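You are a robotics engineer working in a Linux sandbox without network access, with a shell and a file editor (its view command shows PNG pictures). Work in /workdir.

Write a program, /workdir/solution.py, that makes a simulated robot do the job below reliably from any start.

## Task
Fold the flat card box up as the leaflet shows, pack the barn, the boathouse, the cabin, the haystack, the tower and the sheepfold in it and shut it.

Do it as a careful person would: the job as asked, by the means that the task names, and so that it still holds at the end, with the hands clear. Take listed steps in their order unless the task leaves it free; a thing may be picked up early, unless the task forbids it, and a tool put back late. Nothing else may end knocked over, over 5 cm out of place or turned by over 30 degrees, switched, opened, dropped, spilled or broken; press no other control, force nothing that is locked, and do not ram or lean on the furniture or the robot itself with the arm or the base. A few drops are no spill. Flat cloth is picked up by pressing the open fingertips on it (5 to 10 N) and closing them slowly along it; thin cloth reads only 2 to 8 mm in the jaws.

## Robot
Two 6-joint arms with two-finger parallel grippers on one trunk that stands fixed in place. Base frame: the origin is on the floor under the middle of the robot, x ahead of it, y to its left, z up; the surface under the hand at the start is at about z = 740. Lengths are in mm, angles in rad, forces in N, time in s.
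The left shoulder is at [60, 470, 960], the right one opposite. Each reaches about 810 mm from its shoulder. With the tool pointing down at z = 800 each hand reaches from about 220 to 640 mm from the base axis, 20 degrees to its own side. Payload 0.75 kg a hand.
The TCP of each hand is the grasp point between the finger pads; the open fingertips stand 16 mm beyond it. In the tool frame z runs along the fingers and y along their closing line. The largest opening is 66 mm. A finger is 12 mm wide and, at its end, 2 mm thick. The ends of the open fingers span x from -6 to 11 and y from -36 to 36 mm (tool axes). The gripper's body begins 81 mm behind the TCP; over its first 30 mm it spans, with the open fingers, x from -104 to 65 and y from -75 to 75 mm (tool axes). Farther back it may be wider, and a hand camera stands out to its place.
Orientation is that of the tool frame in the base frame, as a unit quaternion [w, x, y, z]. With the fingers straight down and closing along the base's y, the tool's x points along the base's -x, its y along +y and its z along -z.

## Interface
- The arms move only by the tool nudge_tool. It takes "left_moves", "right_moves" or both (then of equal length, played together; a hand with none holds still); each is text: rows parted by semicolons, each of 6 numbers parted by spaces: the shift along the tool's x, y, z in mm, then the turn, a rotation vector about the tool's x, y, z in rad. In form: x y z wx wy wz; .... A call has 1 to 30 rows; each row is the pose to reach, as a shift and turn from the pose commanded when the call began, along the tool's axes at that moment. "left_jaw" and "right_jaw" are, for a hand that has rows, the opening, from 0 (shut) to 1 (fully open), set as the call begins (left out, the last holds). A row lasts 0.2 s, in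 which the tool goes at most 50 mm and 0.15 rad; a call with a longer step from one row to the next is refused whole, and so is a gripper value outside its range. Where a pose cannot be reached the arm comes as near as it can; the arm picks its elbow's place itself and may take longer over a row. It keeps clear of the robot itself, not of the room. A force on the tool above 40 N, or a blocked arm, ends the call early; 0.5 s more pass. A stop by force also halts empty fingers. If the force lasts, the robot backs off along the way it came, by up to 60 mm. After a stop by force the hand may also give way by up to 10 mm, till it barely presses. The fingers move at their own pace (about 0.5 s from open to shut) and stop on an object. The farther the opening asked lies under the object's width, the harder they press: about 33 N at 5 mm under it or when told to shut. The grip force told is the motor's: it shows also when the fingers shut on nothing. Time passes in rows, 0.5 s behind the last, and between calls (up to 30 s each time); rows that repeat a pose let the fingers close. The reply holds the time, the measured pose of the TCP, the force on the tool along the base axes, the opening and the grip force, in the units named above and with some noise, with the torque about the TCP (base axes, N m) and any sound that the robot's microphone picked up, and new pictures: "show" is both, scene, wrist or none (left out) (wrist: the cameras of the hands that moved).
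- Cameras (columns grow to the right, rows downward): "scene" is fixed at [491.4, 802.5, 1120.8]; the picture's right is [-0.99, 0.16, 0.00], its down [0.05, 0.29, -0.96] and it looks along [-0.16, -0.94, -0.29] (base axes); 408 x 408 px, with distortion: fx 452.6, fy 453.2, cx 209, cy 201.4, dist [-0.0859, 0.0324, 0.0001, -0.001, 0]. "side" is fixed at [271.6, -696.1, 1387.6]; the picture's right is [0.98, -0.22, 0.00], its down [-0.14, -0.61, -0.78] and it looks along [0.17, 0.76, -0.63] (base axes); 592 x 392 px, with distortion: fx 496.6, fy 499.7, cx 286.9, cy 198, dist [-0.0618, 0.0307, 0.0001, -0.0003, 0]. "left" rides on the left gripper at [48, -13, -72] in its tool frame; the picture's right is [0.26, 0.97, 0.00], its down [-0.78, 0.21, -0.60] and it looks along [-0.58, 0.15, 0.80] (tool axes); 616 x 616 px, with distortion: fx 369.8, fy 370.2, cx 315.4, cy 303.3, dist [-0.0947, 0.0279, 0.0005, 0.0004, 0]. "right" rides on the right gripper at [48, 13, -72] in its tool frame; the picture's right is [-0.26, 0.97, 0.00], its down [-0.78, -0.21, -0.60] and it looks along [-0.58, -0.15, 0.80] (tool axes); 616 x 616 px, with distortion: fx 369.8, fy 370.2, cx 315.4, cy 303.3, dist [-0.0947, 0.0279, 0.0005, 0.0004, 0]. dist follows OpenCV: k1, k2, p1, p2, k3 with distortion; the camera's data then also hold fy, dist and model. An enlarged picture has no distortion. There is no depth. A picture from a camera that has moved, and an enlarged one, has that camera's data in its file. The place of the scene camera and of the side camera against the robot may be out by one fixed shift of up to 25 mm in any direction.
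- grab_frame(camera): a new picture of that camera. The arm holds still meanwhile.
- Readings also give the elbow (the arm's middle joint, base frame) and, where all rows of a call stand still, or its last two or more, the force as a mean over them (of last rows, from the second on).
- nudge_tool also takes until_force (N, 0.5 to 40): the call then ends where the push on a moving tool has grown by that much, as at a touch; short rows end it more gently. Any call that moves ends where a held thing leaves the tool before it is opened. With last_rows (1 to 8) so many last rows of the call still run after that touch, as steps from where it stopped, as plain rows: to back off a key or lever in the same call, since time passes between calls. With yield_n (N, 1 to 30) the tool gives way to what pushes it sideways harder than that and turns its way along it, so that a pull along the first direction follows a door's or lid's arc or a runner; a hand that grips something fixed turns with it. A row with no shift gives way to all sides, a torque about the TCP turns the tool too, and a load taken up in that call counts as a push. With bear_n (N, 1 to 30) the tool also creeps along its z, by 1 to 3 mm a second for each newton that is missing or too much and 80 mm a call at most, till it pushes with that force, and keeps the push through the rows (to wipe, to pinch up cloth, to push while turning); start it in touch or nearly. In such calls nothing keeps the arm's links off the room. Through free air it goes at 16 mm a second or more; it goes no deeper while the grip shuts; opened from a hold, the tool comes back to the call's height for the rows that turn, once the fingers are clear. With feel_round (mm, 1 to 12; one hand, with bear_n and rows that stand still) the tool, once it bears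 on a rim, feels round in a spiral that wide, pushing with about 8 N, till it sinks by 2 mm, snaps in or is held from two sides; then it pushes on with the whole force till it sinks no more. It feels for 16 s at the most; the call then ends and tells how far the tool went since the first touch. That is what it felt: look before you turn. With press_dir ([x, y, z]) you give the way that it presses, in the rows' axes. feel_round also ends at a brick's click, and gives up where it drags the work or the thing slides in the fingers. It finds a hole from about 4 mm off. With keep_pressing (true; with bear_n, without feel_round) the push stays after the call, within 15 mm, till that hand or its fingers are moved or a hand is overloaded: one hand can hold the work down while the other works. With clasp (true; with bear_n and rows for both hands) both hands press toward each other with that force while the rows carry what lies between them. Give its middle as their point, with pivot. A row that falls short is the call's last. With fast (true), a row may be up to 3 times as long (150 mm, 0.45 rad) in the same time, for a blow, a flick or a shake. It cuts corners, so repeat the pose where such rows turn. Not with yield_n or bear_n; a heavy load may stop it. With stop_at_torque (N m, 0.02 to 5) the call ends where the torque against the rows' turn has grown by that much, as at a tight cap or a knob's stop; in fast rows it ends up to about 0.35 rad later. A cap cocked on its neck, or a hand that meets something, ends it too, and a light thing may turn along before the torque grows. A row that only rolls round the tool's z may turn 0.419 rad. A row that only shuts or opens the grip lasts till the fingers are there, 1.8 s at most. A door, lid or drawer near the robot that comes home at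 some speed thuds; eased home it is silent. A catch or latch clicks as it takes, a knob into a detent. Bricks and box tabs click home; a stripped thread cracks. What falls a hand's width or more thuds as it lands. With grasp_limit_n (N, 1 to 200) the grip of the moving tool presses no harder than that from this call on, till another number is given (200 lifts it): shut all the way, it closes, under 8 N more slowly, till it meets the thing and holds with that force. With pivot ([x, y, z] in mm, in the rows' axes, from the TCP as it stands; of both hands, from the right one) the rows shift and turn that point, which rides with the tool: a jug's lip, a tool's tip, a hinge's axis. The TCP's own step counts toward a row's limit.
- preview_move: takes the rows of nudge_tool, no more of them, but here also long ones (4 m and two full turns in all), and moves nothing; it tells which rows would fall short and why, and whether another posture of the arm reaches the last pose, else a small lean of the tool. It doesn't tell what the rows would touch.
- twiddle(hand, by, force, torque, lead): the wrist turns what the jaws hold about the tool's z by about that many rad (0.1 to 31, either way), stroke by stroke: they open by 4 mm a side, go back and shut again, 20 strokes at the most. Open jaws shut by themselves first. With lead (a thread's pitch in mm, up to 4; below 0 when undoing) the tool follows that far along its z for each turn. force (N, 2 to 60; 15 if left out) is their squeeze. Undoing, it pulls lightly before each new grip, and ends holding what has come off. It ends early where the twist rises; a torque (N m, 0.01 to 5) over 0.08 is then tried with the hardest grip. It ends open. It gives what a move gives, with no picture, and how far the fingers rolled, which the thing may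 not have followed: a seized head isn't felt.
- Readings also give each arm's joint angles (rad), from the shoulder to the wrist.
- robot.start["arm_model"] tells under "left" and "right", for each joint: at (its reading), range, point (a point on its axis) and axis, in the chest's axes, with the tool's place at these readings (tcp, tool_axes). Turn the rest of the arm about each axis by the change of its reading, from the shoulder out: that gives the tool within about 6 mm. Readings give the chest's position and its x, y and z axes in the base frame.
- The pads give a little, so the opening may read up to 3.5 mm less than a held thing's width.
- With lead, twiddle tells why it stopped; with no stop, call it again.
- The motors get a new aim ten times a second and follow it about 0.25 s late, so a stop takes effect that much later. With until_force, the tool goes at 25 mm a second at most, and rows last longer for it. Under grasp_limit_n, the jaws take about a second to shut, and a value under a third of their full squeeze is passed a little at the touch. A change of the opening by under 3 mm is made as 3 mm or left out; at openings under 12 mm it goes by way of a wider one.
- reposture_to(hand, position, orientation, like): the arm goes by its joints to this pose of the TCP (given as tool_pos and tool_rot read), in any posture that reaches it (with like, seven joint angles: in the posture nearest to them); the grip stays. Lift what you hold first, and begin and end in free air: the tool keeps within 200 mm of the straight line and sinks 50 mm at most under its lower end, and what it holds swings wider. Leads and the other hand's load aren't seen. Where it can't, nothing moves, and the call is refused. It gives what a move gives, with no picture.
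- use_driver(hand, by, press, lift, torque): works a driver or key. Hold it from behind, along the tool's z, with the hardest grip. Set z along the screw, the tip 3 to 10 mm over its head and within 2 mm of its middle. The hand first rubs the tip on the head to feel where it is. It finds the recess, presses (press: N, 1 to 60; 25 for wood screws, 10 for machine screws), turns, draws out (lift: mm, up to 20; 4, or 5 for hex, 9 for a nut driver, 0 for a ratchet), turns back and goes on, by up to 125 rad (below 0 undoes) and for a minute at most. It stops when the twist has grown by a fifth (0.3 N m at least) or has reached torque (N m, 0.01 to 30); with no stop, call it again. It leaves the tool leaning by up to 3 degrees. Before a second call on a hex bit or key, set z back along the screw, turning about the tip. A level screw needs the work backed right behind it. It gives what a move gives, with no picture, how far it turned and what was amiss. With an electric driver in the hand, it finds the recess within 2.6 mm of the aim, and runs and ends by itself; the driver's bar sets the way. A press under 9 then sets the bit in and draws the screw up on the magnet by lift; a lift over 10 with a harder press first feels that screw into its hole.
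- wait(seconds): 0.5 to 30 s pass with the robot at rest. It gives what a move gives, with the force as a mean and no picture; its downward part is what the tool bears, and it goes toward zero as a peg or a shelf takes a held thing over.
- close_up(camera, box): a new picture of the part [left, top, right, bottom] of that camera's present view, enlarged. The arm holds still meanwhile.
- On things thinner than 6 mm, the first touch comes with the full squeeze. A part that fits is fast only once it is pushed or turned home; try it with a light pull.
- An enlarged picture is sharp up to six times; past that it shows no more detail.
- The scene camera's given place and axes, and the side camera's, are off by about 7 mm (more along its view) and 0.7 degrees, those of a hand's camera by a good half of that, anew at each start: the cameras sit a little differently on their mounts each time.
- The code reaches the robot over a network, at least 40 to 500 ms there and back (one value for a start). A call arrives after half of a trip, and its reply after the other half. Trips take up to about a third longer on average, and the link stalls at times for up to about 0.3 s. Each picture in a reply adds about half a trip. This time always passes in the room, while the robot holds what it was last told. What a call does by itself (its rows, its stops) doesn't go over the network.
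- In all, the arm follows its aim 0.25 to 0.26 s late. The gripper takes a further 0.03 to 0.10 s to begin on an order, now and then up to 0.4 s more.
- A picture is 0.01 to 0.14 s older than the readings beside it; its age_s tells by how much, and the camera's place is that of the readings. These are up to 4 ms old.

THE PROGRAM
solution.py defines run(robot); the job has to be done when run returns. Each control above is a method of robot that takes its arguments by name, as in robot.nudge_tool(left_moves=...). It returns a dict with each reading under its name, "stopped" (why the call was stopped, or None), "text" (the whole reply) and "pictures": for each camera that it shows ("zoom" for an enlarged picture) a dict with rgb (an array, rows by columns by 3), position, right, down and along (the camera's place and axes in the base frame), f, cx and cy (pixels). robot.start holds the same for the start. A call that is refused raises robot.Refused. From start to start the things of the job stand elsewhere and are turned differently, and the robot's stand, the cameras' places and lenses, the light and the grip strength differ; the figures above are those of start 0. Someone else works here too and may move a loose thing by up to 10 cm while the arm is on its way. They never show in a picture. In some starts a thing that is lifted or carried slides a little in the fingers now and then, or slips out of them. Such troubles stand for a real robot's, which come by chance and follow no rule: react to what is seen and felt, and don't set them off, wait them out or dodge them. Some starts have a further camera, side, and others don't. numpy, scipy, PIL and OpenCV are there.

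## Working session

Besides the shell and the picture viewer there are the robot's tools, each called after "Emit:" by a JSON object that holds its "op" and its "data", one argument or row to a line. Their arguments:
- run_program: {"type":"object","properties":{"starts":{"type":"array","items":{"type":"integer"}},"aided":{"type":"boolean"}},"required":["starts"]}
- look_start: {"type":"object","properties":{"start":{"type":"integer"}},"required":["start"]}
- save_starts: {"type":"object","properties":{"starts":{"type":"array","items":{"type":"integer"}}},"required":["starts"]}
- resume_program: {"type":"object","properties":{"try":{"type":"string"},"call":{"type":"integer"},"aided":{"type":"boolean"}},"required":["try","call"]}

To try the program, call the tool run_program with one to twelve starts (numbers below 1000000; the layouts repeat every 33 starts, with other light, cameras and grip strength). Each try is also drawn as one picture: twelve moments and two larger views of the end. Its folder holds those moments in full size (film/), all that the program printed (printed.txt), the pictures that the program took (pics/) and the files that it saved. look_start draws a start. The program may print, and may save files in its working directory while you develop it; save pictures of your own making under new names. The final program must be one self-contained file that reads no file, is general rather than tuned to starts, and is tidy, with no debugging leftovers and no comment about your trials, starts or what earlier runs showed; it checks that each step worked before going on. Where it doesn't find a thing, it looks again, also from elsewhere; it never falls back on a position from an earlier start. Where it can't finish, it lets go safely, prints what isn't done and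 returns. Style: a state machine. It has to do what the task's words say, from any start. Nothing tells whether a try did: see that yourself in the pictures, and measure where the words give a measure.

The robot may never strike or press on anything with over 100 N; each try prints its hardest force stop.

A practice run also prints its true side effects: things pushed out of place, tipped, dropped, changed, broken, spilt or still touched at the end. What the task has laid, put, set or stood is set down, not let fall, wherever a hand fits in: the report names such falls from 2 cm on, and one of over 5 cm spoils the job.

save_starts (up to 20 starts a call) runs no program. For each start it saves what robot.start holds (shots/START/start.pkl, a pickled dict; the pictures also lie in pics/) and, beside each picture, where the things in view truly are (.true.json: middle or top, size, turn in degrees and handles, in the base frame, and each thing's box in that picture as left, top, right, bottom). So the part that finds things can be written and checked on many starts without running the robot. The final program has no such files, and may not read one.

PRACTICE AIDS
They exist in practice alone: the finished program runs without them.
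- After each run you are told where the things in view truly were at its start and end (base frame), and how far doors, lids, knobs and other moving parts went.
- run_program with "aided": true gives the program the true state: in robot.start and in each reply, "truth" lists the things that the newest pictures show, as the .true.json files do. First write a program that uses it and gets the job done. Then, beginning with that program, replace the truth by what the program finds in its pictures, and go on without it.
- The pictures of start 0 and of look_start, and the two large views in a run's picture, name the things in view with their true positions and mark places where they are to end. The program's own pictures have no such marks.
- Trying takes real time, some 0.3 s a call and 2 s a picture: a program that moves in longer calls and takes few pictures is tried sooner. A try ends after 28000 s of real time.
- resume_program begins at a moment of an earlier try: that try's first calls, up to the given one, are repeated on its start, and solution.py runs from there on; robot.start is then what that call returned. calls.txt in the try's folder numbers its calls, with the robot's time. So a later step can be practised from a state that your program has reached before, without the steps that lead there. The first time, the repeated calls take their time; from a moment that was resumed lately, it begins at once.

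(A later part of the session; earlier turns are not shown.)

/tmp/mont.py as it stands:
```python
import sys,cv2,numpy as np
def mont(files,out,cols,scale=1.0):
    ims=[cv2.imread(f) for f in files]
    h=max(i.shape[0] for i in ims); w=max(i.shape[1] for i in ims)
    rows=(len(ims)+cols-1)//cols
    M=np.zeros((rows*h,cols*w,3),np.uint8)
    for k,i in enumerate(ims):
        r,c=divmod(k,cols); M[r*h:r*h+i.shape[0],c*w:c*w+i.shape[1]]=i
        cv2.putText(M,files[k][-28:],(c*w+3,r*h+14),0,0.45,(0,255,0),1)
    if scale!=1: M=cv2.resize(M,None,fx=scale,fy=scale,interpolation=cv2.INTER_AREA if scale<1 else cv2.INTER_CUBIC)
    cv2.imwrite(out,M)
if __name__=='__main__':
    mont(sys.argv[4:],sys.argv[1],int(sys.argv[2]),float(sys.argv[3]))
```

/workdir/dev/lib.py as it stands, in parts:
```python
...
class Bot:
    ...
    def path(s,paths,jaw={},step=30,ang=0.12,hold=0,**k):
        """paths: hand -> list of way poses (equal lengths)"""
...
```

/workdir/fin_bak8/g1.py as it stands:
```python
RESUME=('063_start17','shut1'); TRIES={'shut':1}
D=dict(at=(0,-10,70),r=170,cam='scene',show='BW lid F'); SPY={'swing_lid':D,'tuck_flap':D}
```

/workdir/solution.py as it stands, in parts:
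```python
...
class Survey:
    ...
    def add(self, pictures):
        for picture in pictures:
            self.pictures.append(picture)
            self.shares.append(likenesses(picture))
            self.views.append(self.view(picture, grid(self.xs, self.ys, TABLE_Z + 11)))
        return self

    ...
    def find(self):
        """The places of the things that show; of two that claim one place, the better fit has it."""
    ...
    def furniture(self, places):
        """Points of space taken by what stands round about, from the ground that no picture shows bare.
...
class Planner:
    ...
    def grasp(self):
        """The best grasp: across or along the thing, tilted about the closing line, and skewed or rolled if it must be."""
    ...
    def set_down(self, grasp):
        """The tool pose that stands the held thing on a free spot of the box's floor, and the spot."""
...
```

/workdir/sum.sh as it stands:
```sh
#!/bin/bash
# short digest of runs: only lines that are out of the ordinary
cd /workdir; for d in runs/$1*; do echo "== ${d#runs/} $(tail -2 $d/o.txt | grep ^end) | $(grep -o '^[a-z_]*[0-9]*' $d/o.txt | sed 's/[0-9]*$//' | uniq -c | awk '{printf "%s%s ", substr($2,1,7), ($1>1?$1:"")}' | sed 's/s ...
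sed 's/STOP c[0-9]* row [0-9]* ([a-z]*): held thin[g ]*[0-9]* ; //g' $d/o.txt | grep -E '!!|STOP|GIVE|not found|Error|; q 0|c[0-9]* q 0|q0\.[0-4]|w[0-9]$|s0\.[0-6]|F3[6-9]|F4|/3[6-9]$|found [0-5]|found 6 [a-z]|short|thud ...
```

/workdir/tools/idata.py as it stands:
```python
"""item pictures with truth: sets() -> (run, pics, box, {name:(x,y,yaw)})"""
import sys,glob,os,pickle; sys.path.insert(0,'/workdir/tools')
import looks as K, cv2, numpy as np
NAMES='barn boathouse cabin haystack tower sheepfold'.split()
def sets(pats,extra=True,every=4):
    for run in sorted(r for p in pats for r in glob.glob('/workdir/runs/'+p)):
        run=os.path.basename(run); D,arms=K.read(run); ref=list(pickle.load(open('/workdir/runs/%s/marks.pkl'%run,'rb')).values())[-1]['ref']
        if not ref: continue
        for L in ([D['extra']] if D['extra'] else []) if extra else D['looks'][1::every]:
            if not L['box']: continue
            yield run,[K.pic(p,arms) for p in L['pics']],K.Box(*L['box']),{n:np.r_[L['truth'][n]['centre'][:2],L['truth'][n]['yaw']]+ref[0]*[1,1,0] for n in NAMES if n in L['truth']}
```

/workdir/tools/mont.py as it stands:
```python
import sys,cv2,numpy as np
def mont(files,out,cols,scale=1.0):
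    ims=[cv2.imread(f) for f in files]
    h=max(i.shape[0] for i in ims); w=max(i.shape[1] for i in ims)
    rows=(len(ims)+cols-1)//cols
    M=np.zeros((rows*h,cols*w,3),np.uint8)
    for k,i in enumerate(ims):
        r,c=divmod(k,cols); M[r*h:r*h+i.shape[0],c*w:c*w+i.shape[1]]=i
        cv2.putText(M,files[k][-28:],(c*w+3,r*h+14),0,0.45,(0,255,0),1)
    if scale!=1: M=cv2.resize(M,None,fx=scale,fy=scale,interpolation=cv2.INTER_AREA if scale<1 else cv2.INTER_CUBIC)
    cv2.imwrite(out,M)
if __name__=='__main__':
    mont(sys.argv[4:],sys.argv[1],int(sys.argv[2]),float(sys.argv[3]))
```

Emit:
{"op": "run_program", "data": {
  "starts": [31,25,4,10,11,5],
  "aided": true
}}

```text
start 31: the program ran to its end; ended at 1084 s after 471 calls; force stops 0; side effects: none; picture: runs/070_start31/film.png
truly, at the start (base frame, mm): flat card box middle [326.0, 25.0, 741.0], turned 21.0 degrees; barn middle [531.0, 36.0, 752.0], turned -59.0 degrees; flat card box inside top [326.0, 27.0, 743.0], turned 21.0 degrees; boathouse middle [588.0, -58.0, 752.0], turned -177.0 degrees; cabin middle [464.0, -194.0, 751.0], turned 154.0 degrees; haystack middle [590.0, 100.0, 752.0], turned 171.0 degrees; tower middle [482.0, 129.0, 751.0], turned 116.0 degrees; sheepfold middle [479.0, -334.0, 748.0], turned 86.0 degrees; flat card box inner wall middle [384.0, -120.0, 741.0], turned to -0.0 degrees (shut 90.0, open 0.0); flat card box wall top middle [374.0, -95.0, 741.0], turned to -0.0 degrees (shut 90.0, open 0.0); flat card box left front ear middle [265.0, -109.0, 741.0], turned to -0.0 degrees (shut 90.0, open 0.0); flat card box front wall middle [363.0, -69.0, 741.0], turned to -0.0 degrees (shut 90.0, open 0.0); flat card box back wall middle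 [289.0, 120.0, 741.0], turned to -0.0 degrees (shut 90.0, open 0.0); flat card box right back ear middle [388.0, 158.0, 741.0], turned to 0.0 degrees (shut 90.0, open 0.0); flat card box lid middle [254.0, 209.0, 741.0], turned to -0.0 degrees (shut 90.0, open 0.0); green lead middle [323.0, -408.0, 742.0]
truly, at the end (base frame, mm): flat card box middle [386.0, -59.0, 741.0], turned -2.0 degrees; barn middle [342.0, -24.0, 755.0], turned -88.0 degrees; flat card box inside top [386.0, -58.0, 743.0], turned -2.0 degrees; boathouse middle [428.0, -28.0, 755.0], turned -178.0 degrees; cabin middle [341.0, -80.0, 754.0], turned -172.0 degrees; haystack middle [387.0, -29.0, 755.0], turned 171.0 degrees; tower middle [428.0, -82.0, 754.0], turned -114.0 degrees; sheepfold middle [381.0, -83.0, 751.0], turned 36.0 degrees; flat card box wall top middle [384.0, -133.0, 790.0], turned to 93.0 degrees (shut 90.0, open 0.0); flat card box lid flap middle [384.0, -124.0, 770.0], turned to 86.8 degrees (shut 90.0, open 0.0); flat card box front wall middle [384.0, -136.0, 766.0], turned to 89.4 degrees (shut 90.0, open 0.0); flat card box left front ear middle [332.0, -131.0, 766.0], turned to 89.6 degrees (shut 90.0, open 0.0); flat card box inner wall middle [384.0, -129.0, 766.0], turned to 86.2 degrees (shut 90.0, open 0.0); flat card box lid middle [386.0, -52.0, 790.0], turned to 92.8 degrees (shut 90.0, open 0.0); flat card box right front ear middle [436.0, -134.0, 766.0], turned to 89.6 degrees (shut 90.0, open 0.0); flat card box back wall middle [389.0, 18.0, 766.0], turned to 87.5 degrees (shut 90.0, open 0.0)
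truly, parts that move: flat card box inner wall turns from 90 (shut) to 0 (open) degrees: -0 at the start, -0 to 108.9 on the way, 86.2 at the end; flat card box wall top turns from 90 (shut) to 0 (open) degrees: -0 at the start, -0 to 98.3 on the way, 93 at the end; flat card box left front ear turns from 90 (shut) to 0 (open) degrees: -0 at the start, -72.9 to 145.5 on the way, 89.6 at the end; flat card box front wall turns from 90 (shut) to 0 (open) degrees: -0 at the start, -0.4 to 90.6 on the way, 89.4 at the end; flat card box back wall turns from 90 (shut) to 0 (open) degrees: -0 at the start, -0.8 to 90.5 on the way, 87.5 at the end; flat card box right back ear turns from 90 (shut) to 0 (open) degrees: 0 at the start, -78.1 to 151.5 on the way, 89.4 at the end; flat card box lid turns from 90 (shut) to 0 (open) degrees: -0 at the start, -4.2 to 92.8 on the way, 92.8 at the end; flat card box left back ear turns from 90 (shut) to 0 (open) degrees: 0 at the start, -72.8 to 158.4 on the way, 89.4 at the end

start 25: the simulator could not run this start; take another

start 4: the program ran to its end; ended at 1081 s after 466 calls; force stops 0; side effects: none; picture: runs/070_start4/film.png
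truly, at the start (base frame, mm): flat card box middle [279.0, -96.0, 741.0], turned -22.0 degrees; barn middle [543.0, -32.0, 752.0], turned 10.0 degrees; flat card box inside top [280.0, -94.0, 743.0], turned -22.0 degrees; boathouse middle [554.0, -161.0, 752.0], turned -46.0 degrees; cabin middle [443.0, -277.0, 751.0], turned 166.0 degrees; haystack middle [563.0, 61.0, 752.0], turned 23.0 degrees; tower middle [453.0, -177.0, 751.0], turned 70.0 degrees; sheepfold middle [481.0, -98.0, 748.0], turned 173.0 degrees; flat card box back wall middle [318.0, -2.0, 741.0], turned to -0.0 degrees (shut 90.0, open 0.0); flat card box left back ear middle [220.0, 38.0, 741.0], turned to 0.0 degrees (shut 90.0, open 0.0); flat card box lid middle [355.0, 86.0, 741.0], turned to 0.0 degrees (shut 90.0, open 0.0); flat card box left lid wing middle [267.0, 126.0, 741.0], turned to 0.0 degrees (shut 90.0, open 0.0); flat card box right front ear middle [338.0, -231.0, 741.0], turned to -0.0 degrees (shut 90.0, open 0.0); flat card box left side middle [181.0, -56.0, 741.0], turned to -0.0 degrees (shut 90.0, open 0.0); flat card box right lid wing middle [444.0, 53.0, 741.0], turned to 0.0 degrees (shut 90.0, open 0.0); flat card box lid flap middle [389.0, 171.0, 741.0], turned to 0.0 degrees (shut 90.0, open 0.0)
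truly, at the end (base frame, mm): flat card box middle [372.0, -82.0, 741.0], turned -1.0 degrees; barn middle [413.0, -103.0, 755.0], turned -4.0 degrees; flat card box inside top [372.0, -81.0, 743.0], turned -1.0 degrees; boathouse middle [328.0, -103.0, 755.0], turned 119.0 degrees; cabin middle [369.0, -109.0, 754.0], turned 168.0 degrees; haystack middle [328.0, -47.0, 755.0], turned 25.0 degrees; tower middle [418.0, -55.0, 754.0], turned 106.0 degrees; sheepfold middle [373.0, -55.0, 751.0], turned -175.0 degrees; flat card box wall top middle [370.0, -156.0, 790.0], turned to 92.9 degrees (shut 90.0, open 0.0); flat card box lid flap middle [370.0, -148.0, 769.0], turned to 86.7 degrees (shut 90.0, open 0.0); flat card box front wall middle [370.0, -159.0, 766.0], turned to 89.4 degrees (shut 90.0, open 0.0); flat card box left front ear middle [318.0, -155.0, 766.0], turned to 89.6 degrees (shut 90.0, open 0.0); flat card box inner wall middle [370.0, -152.0, 766.0], turned to 86.3 degrees (shut 90.0, open 0.0); flat card box lid middle [372.0, -75.0, 790.0], turned to 93.0 degrees (shut 90.0, open 0.0); flat card box right front ear middle [422.0, -157.0, 766.0], turned to 89.6 degrees (shut 90.0, open 0.0); flat card box back wall middle [374.0, -5.0, 766.0], turned to 87.5 degrees (shut 90.0, open 0.0)
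truly, parts that move: flat card box back wall turns from 90 (shut) to 0 (open) degrees: -0 at the start, -0.2 to 90.5 on the way, 87.5 at the end; flat card box left back ear turns from 90 (shut) to 0 (open) degrees: 0 at the start, -72.1 to 158.6 on the way, 89.4 at the end; flat card box lid turns from 90 (shut) to 0 (open) degrees: 0 at the start, -5.7 to 93 on the way, 93 at the end; flat card box left lid wing turns from 90 (shut) to 0 (open) degrees: 0 at the start, 0 to 161.3 on the way, 92.3 at the end; flat card box right front ear turns from 90 (shut) to 0 (open) degrees: -0 at the start, -78.6 to 146.1 on the way, 89.6 at the end; flat card box left side turns from 90 (shut) to 0 (open) degrees: -0 at the start, -0 to 158.9 on the way, 90 at the end; flat card box right lid wing turns from 90 (shut) to 0 (open) degrees: 0 at the start, 0 to 161.2 on the way, 95.2 at the end; flat card box lid flap turns from 90 (shut) to 0 (open) degrees: 0 at the start, -15.1 to 107.5 on the way, 86.7 at the end

start 10: the program ran to its end; ended at 1148 s after 444 calls; force stops 0; side effects: none; picture: runs/070_start10/film.png
truly, at the start (base frame, mm): flat card box middle [289.0, -104.0, 741.0], turned 7.0 degrees; barn middle [498.0, -20.0, 752.0], turned 123.0 degrees; flat card box inside top [288.0, -102.0, 743.0], turned 7.0 degrees; boathouse middle [498.0, 120.0, 752.0], turned -165.0 degrees; cabin middle [588.0, 161.0, 751.0], turned -147.0 degrees; haystack middle [475.0, -212.0, 752.0], turned -106.0 degrees; tower middle [553.0, -16.0, 751.0], turned -146.0 degrees; sheepfold middle [572.0, -169.0, 748.0], turned -26.0 degrees; flat card box right lid wing middle [358.0, 107.0, 741.0], turned to 0.0 degrees (shut 90.0, open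 0.0); flat card box lid middle [263.0, 92.0, 741.0], turned to 0.0 degrees (shut 90.0, open 0.0); flat card box lid flap middle [252.0, 183.0, 741.0], turned to 0.0 degrees (shut 90.0, open 0.0); flat card box right back ear middle [381.0, 10.0, 741.0], turned to 0.0 degrees (shut 90.0, open 0.0); flat card box back wall middle [276.0, -3.0, 741.0], turned to -0.0 degrees (shut 90.0, open 0.0); flat card box left lid wing middle [168.0, 83.0, 741.0], turned to 0.0 degrees (shut 90.0, open 0.0); flat card box front wall middle [302.0, -204.0, 741.0], turned to -0.0 degrees (shut 90.0, open 0.0); flat card box wall top middle [305.0, -232.0, 741.0], turned to -0.0 degrees (shut 90.0, open 0.0)
truly, at the end (base frame, mm): flat card box middle [378.0, -81.0, 741.0], turned 0.0 degrees; barn middle [419.0, -56.0, 755.0], turned 111.0 degrees; flat card box inside top [378.0, -79.0, 743.0], turned 0.0 degrees; boathouse middle [337.0, -100.0, 755.0], turned 167.0 degrees; cabin middle [373.0, -45.0, 754.0], turned -152.0 degrees; haystack middle [378.0, -101.0, 755.0], turned -110.0 degrees; tower middle [338.0, -52.0, 754.0], turned -29.0 degrees; sheepfold middle [420.0, -105.0, 751.0], turned -26.0 degrees; flat card box wall top middle [379.0, -155.0, 790.0], turned to 92.7 degrees (shut 90.0, open 0.0); flat card box lid flap middle [379.0, -146.0, 770.0], turned to 86.8 degrees (shut 90.0, open 0.0); flat card box left front ear middle [326.0, -155.0, 766.0], turned to 89.6 degrees (shut 90.0, open 0.0); flat card box front wall middle [379.0, -158.0, 766.0], turned to 89.4 degrees (shut 90.0, open 0.0); flat card box inner wall middle [379.0, -151.0, 766.0], turned to 86.5 degrees (shut 90.0, open 0.0); flat card box lid middle [378.0, -74.0, 790.0], turned to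 92.9 degrees (shut 90.0, open 0.0); flat card box right front ear middle [431.0, -154.0, 766.0], turned to 89.6 degrees (shut 90.0, open 0.0); flat card box back wall middle [378.0, -3.0, 766.0], turned to 87.5 degrees (shut 90.0, open 0.0)
truly, parts that move: flat card box right lid wing turns from 90 (shut) to 0 (open) degrees: 0 at the start, 0 to 156.9 on the way, 92.5 at the end; flat card box lid turns from 90 (shut) to 0 (open) degrees: 0 at the start, -4.9 to 92.9 on the way, 92.9 at the end; flat card box lid flap turns from 90 (shut) to 0 (open) degrees: 0 at the start, -9.4 to 114.6 on the way, 86.8 at the end; flat card box right back ear turns from 90 (shut) to 0 (open) degrees: 0 at the start, -78.9 to 153.2 on the way, 89.4 at the end; flat card box back wall turns from 90 (shut) to 0 (open) degrees: -0 at the start, -0.9 to 90.5 on the way, 87.5 at the end; flat card box left lid wing turns from 90 (shut) to 0 (open) degrees: 0 at the start, 0 to 159.4 on the way, 94.2 at the end; flat card box front wall turns from 90 (shut) to 0 (open) degrees: -0 at the start, -0.4 to 90.5 on the way, 89.4 at the end; flat card box wall top turns from 90 (shut) to 0 (open) degrees: -0 at the start, -0 to 98.3 on the way, 92.7 at the end

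start 11: the simulator could not run this start; take another

start 5: the program ran to its end; ended at 984 s after 435 calls; force stops 0; side effects: none; picture: runs/070_start5/film.png
truly, at the start (base frame, mm): flat card box middle [289.0, 58.0, 741.0], turned -13.0 degrees; barn middle [567.0, 186.0, 752.0], turned -27.0 degrees; flat card box inside top [289.0, 59.0, 743.0], turned -13.0 degrees; boathouse middle [483.0, 28.0, 752.0], turned 84.0 degrees; cabin middle [457.0, -118.0, 751.0], turned 7.0 degrees; haystack middle [560.0, -152.0, 752.0], turned 29.0 degrees; tower middle [496.0, 86.0, 751.0], turned 39.0 degrees; sheepfold middle [551.0, -77.0, 748.0], turned 91.0 degrees; flat card box right front ear middle [368.0, -67.0, 741.0], turned to -0.0 degrees (shut 90.0, open 0.0); flat card box wall top middle [259.0, -68.0, 741.0], turned to -0.0 degrees (shut 90.0, open 0.0); flat card box inner wall middle [252.0, -95.0, 741.0], turned to 0.0 degrees (shut 90.0, open 0.0); flat card box front wall middle [265.0, -41.0, 741.0], turned to -0.0 degrees (shut 90.0, open 0.0); flat card box back wall middle [312.0, 156.0, 741.0], turned to -0.0 degrees (shut 90.0, open 0.0); flat card box right back ear middle [415.0, 131.0, 741.0], turned to 0.0 degrees (shut 90.0, open 0.0); flat card box right lid wing middle [428.0, 230.0, 741.0], turned to 0.0 degrees (shut 90.0, open 0.0); flat card box lid middle [335.0, 249.0, 741.0], turned to 0.0 degrees (shut 90.0, open 0.0)
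truly, at the end (base frame, mm): flat card box middle [385.0, -48.0, 741.0], turned -2.0 degrees; barn middle [427.0, -21.0, 755.0], turned 2.0 degrees; flat card box inside top [385.0, -47.0, 743.0], turned -2.0 degrees; boathouse middle [426.0, -74.0, 755.0], turned 50.0 degrees; haystack middle [382.0, -73.0, 755.0], turned 28.0 degrees; tower middle [333.0, -69.0, 754.0], turned 102.0 degrees; sheepfold middle [342.0, -17.0, 751.0], turned 150.0 degrees; flat card box wall top middle [382.0, -122.0, 790.0], turned to 92.8 degrees (shut 90.0, open 0.0); flat card box lid flap middle [382.0, -114.0, 770.0], turned to 86.8 degrees (shut 90.0, open 0.0); flat card box front wall middle [382.0, -125.0, 766.0], turned to 89.4 degrees (shut 90.0, open 0.0); flat card box inner wall middle [382.0, -118.0, 766.0], turned to 86.3 degrees (shut 90.0, open 0.0); flat card box left front ear middle [330.0, -120.0, 766.0], turned to 89.6 degrees (shut 90.0, open 0.0); flat card box lid middle [385.0, -41.0, 790.0], turned to 92.8 degrees (shut 90.0, open 0.0); flat card box right front ear middle [434.0, -124.0, 766.0], turned to 89.6 degrees (shut 90.0, open 0.0); flat card box back wall middle [388.0, 29.0, 766.0], turned to 87.5 degrees (shut 90.0, open 0.0); flat card box left back ear middle [334.0, 27.0, 766.0], turned to 89.7 degrees (shut 90.0, open 0.0)
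truly, parts that move: flat card box right front ear turns from 90 (shut) to 0 (open) degrees: -0 at the start, -78.9 to 146 on the way, 89.6 at the end; flat card box wall top turns from 90 (shut) to 0 (open) degrees: -0 at the start, -0 to 98.3 on the way, 92.8 at the end; flat card box inner wall turns from 90 (shut) to 0 (open) degrees: 0 at the start, 0 to 110.5 on the way, 86.3 at the end; flat card box front wall turns from 90 (shut) to 0 (open) degrees: -0 at the start, -0.7 to 90.5 on the way, 89.4 at the end; flat card box back wall turns from 90 (shut) to 0 (open) degrees: -0 at the start, -0.3 to 90.5 on the way, 87.5 at the end; flat card box right back ear turns from 90 (shut) to 0 (open) degrees: 0 at the start, -78.9 to 154.2 on the way, 89.8 at the end; flat card box right lid wing turns from 90 (shut) to 0 (open) degrees: 0 at the start, 0 to 161.5 on the way, 94.4 at the end; flat card box lid turns from 90 (shut) to 0 (open) degrees: 0 at the start, -5.3 to 92.9 on the way, 92.8 at the end
```

```bash
cd /workdir; ls runs | tail -7 | tr '\n' ' '; ./sum.sh 070; free -m | head -2; grep -i cabin runs/070_start5/o.txt | cut -c1-120; grep -A1 cabin runs/070_start5/o.txt | tail -1; python3 tools/mont.py v/a.png 3 0.7 $(ls runs/070_start5/pics/*.png | tail -4 | head -2) $(ls runs/070_start5/pics/*.png | tail -1)
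```

```text
069_start10 070_start10 070_start11 070_start25 070_start31 070_start4 070_start5 == 070_start10 end done c444 t1147 cpu 96 | measure sides2 front_e2 front_w roll_ov back_ea2 back_wa wings2 flap2 search PPPPpick recover search PPshut end 
pick5 c363 grasp tower r c6 t24 o40 [549 -18] ; q0.75 [0 0 5] z11 ; !! pick: the right arm cannot reach 1883 2019 1558
== 070_start11  | measure sides2 front_e2 front_w roll_ov back_ea2 back_wa wings2 flap2 search PPPpick 
front_wall1 c164 q 0.75 n 813 0.4s ; box [376 -64   1]  FW 51= WT 28/30
== 070_start25  | measure sides recover sides3 front_e2 front_w roll_ov back_ea2 back_wa wings2 flap2 search P
sides1 c28 STOP c47 row 3 (right): force on  910 ; !! sides: the right hand met something 1785 1663 910 ; box [392 -39   8]   F31/33
== 070_start31 end done c471 t1084 cpu 91 | measure sides2 front_e2 front_w roll_ov back_ea2 back_wa wings4 flap2 search PPPPPPshut end 
pick2 c352 grasp sheepfold r c1 t-16 o40 [ 477 -333] ; q0.33 [ 1  3 -6] z8 ; w24
== 070_start4 end done c466 t1080 cpu 106 | measure sides2 front_e2 front_w roll_ov back_ea2 back_wa wings2 flap2 search pick2 place PPPpick search PPshut end 
pick1 c298 grasp sheepfold r c1 t-16 o40 [535 -85] ; q0.43 [-10   4   6] z8
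pick6 c380 grasp haystack l c3 t-24 o44 [568  73] ; q0.77 [  0   0 -23] z12 ; w0
== 070_start5 end done c435 t984 cpu 90 | measure sides2 front_e2 front_w roll_ov back_ea2 back_wa wings2 flap2 search PPPPPPshut end 
               total        used        free      shared  buff/cache   available
Mem:            3984         346        3569          13         289        3638
pick2 c318 grasp cabin r c1 t8 o36 [ 534 -132] ; q0.87 [-1 -1  2] z11 ; w19
place2 c325 s0.86 ; q0.69 [0 0 5] z14
```

```bash
cd /workdir && (dmesg 2>/dev/null | grep -i -E "oom|killed" | tail -3); for s in 11 25 5 4; do ls -l --time-style=+%T runs/070_start$s | awk 'NR>1{printf "%s %s %s; ", $5,$6,$7}'; echo; done; tail -c 150 runs/070_start11/o.txt; echo; tail -c 150 runs/070_start25/o.txt; echo; grep "^sides\|^recover" runs/070_start25/o.txt | cut -c1-160; sed -n 908,910p solution.py | cut -c1-140; grep "^wings" runs/070_start31/o.txt | sed 's/STOP[^;]*; //g'; grep -h "^flap" runs/070_start10/o.txt; sed -n 1558p solution.py; cat > /tmp/m.py <<'E'
import sys,resource; sys.path.insert(0,'/workdir/tools')
from idata import *
G=K.G; m=lambda t:print(t,resource.getrusage(0).ru_maxrss//1024,end='; ')
m('start')
for run,P,box,T in sets(['063_start17']):
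    m('pics'); S=G['Survey'](box).add(P); m('add'); pl=S.find(); m('find'); f=S.furniture(pl); m('furn')
    rig=G['Rig'].__new__(G['Rig']); rig.arms={p.arm.name:p.arm for p in P}; rig.frame=np.eye(4); p=G['Planner'](rig,box,f,pl,'barn'); g=p.grasp(); p.set_down(g); m('plan')
E
python3 /tmp/m.py
```

```text
1302 04:02:49 o.txt; 4096 04:02:32 pics; 0 03:01:46 printed.txt; 101986 03:01:45 solution.py; 
1238 04:03:09 o.txt; 4096 04:03:09 pics; 0 03:01:47 printed.txt; 101986 03:01:46 solution.py; 
9763 00:00:00 calls.txt; 4096 04:24:35 film; 974047 00:00:00 film.png; 24850975 04:23:02 looks.pkl; 4671008 04:23:02 marks.pkl; 1737 04:23:02 o.txt; 12288 04:23:00 pics; 0 03:02:13 printed.txt; 101986 03:02:13 solution.py; 
10511 00:00:00 calls.txt; 4096 04:25:46 film; 941183 00:00:00 film.png; 30784911 04:24:22 looks.pkl; 4165107 04:24:22 marks.pkl; 1981 04:24:22 o.txt; 12288 04:24:20 pics; 0 03:01:47 printed.txt; 101986 03:01:46 solution.py; 
10 -104] ; q0.54 [-2  4 11] z8 ; w34
place3 c361 s0.89 ; q0.71 [0 0 0] z11
pick4 c373 grasp cabin l c14 t32 o47 [504 103] ; q0.84 [-3 -1 -1] z11 ; w28
ch1 c326 found 6 ; box [380 -38   0]  RFE 81/90 LFE 79/90
pick1 c338 grasp boathouse l c1 t0 o38 [568 243] ; q0.88 [1 0 0] z12 ; w21
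place1 c345 s0.92
sides1 c28 STOP c47 row 3 (right): force on  910 ; !! sides: the right hand met something 1785 1663 910 ; box [392 -39   8]   F31/33
recover1 c47 box [390 -42   8]  LS 12
sides2 c57 box [390 -40   8]  LS 2 LFE -7/0 LBE -60/0
sides3 c70 box [389 -38   9]  LS 94= LFE -44= LBE -42/-43
sides4 c95 box [339 -38   2]  RS 95 RFE -44= RBE -44 F28/33
            rig.move("right", at(59 * out + 25 * Z), at(55 * out + 10 * Z))
            rig.move("right", at(54 * out + Z), step=3)
            rig.move("right", at(54 * out - 5 * Z), step=3, rest=1, frozen=True)
wings1 c226 box [377 -52   3]  LFE 80/90 RW 90
wings2 c250 box [388 -54  -4]  LFE 80/90 RBE 79 LW 88=
wings3 c274 box [387 -55  -3]  RFE 80/90 LFE 80/90 RBE 73 LW 96=
wings4 c291 box [386 -55  -2]  RFE 79/90 RW 95
flap1 c260 box [380 -76   1] [-1.1 -1.5 -0.1] F 59=
flap2 c272 box [380 -76   1] [-1.1 -1.5 -0.1]
    rig.move(grasp.hand, grasp.pose @ shift(0, 0, -20), grasp.pose, step=10, rest=1)
start 88; pics 229; add 355; find 357; furn 357; plan 358; 
```

View /workdir/v/a.png

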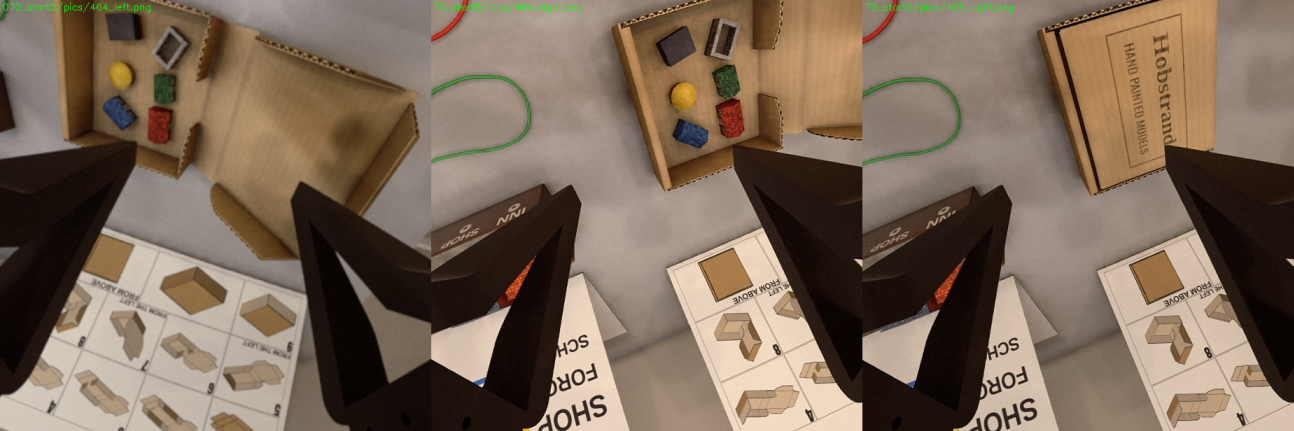

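```bash
cd /workdir && wc fin/*.py && cat mk2.sh && cat sum.sh && free -m
```

```text
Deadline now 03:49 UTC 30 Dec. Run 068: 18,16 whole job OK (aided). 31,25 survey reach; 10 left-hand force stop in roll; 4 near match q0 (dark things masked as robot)
   138    456   3612 fin/a_geom.py
   272   1677  13734 fin/b_arm.py
   134    748   6141 fin/c_box.py
   281   1872  14530 fin/d_see.py
   437   2734  20635 fin/e_fold.py
   306   2258  17248 fin/f_things.py
     3     27    287 fin/g1.py
    12     82    715 fin/g2.py
   396   1962  17576 fin/h_job.py
   104   1155   8510 fin/z_dev.py
  2083  12971 102988 total
#!/bin/bash
cd /workdir; out=""; for f in "$@"; do out="$out $(ls fin/$f*.py | head -1)"; done; cat $out > solution.py; python3 -m py_compile solution.py
#!/bin/bash
# short digest of runs: only lines that are out of the ordinary
cd /workdir; for d in runs/$1*; do echo "== ${d#runs/} $(tail -2 $d/o.txt | grep ^end) | $(grep -o '^[a-z_]*[0-9]*' $d/o.txt | sed 's/[0-9]*$//' | uniq -c | awk '{printf "%s%s ", substr($2,1,7), ($1>1?$1:"")}' | sed 's/survey //; s/\(pick place \)/P/g')"
sed 's/STOP c[0-9]* row [0-9]* ([a-z]*): held thin[g ]*[0-9]* ; //g' $d/o.txt | grep -E '!!|STOP|GIVE|not found|Error|; q 0|c[0-9]* q 0|q0\.[0-4]|w[0-9]$|s0\.[0-6]|F3[6-9]|F4|/3[6-9]$|found [0-5]|found 6 [a-z]|short|thud' | cut -c1-${2:-190} | head -${3:-10}; done
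               total        used        free      shared  buff/cache   available
Mem:            3984         346        3410          13         449        3637
Swap:              0           0           0
```

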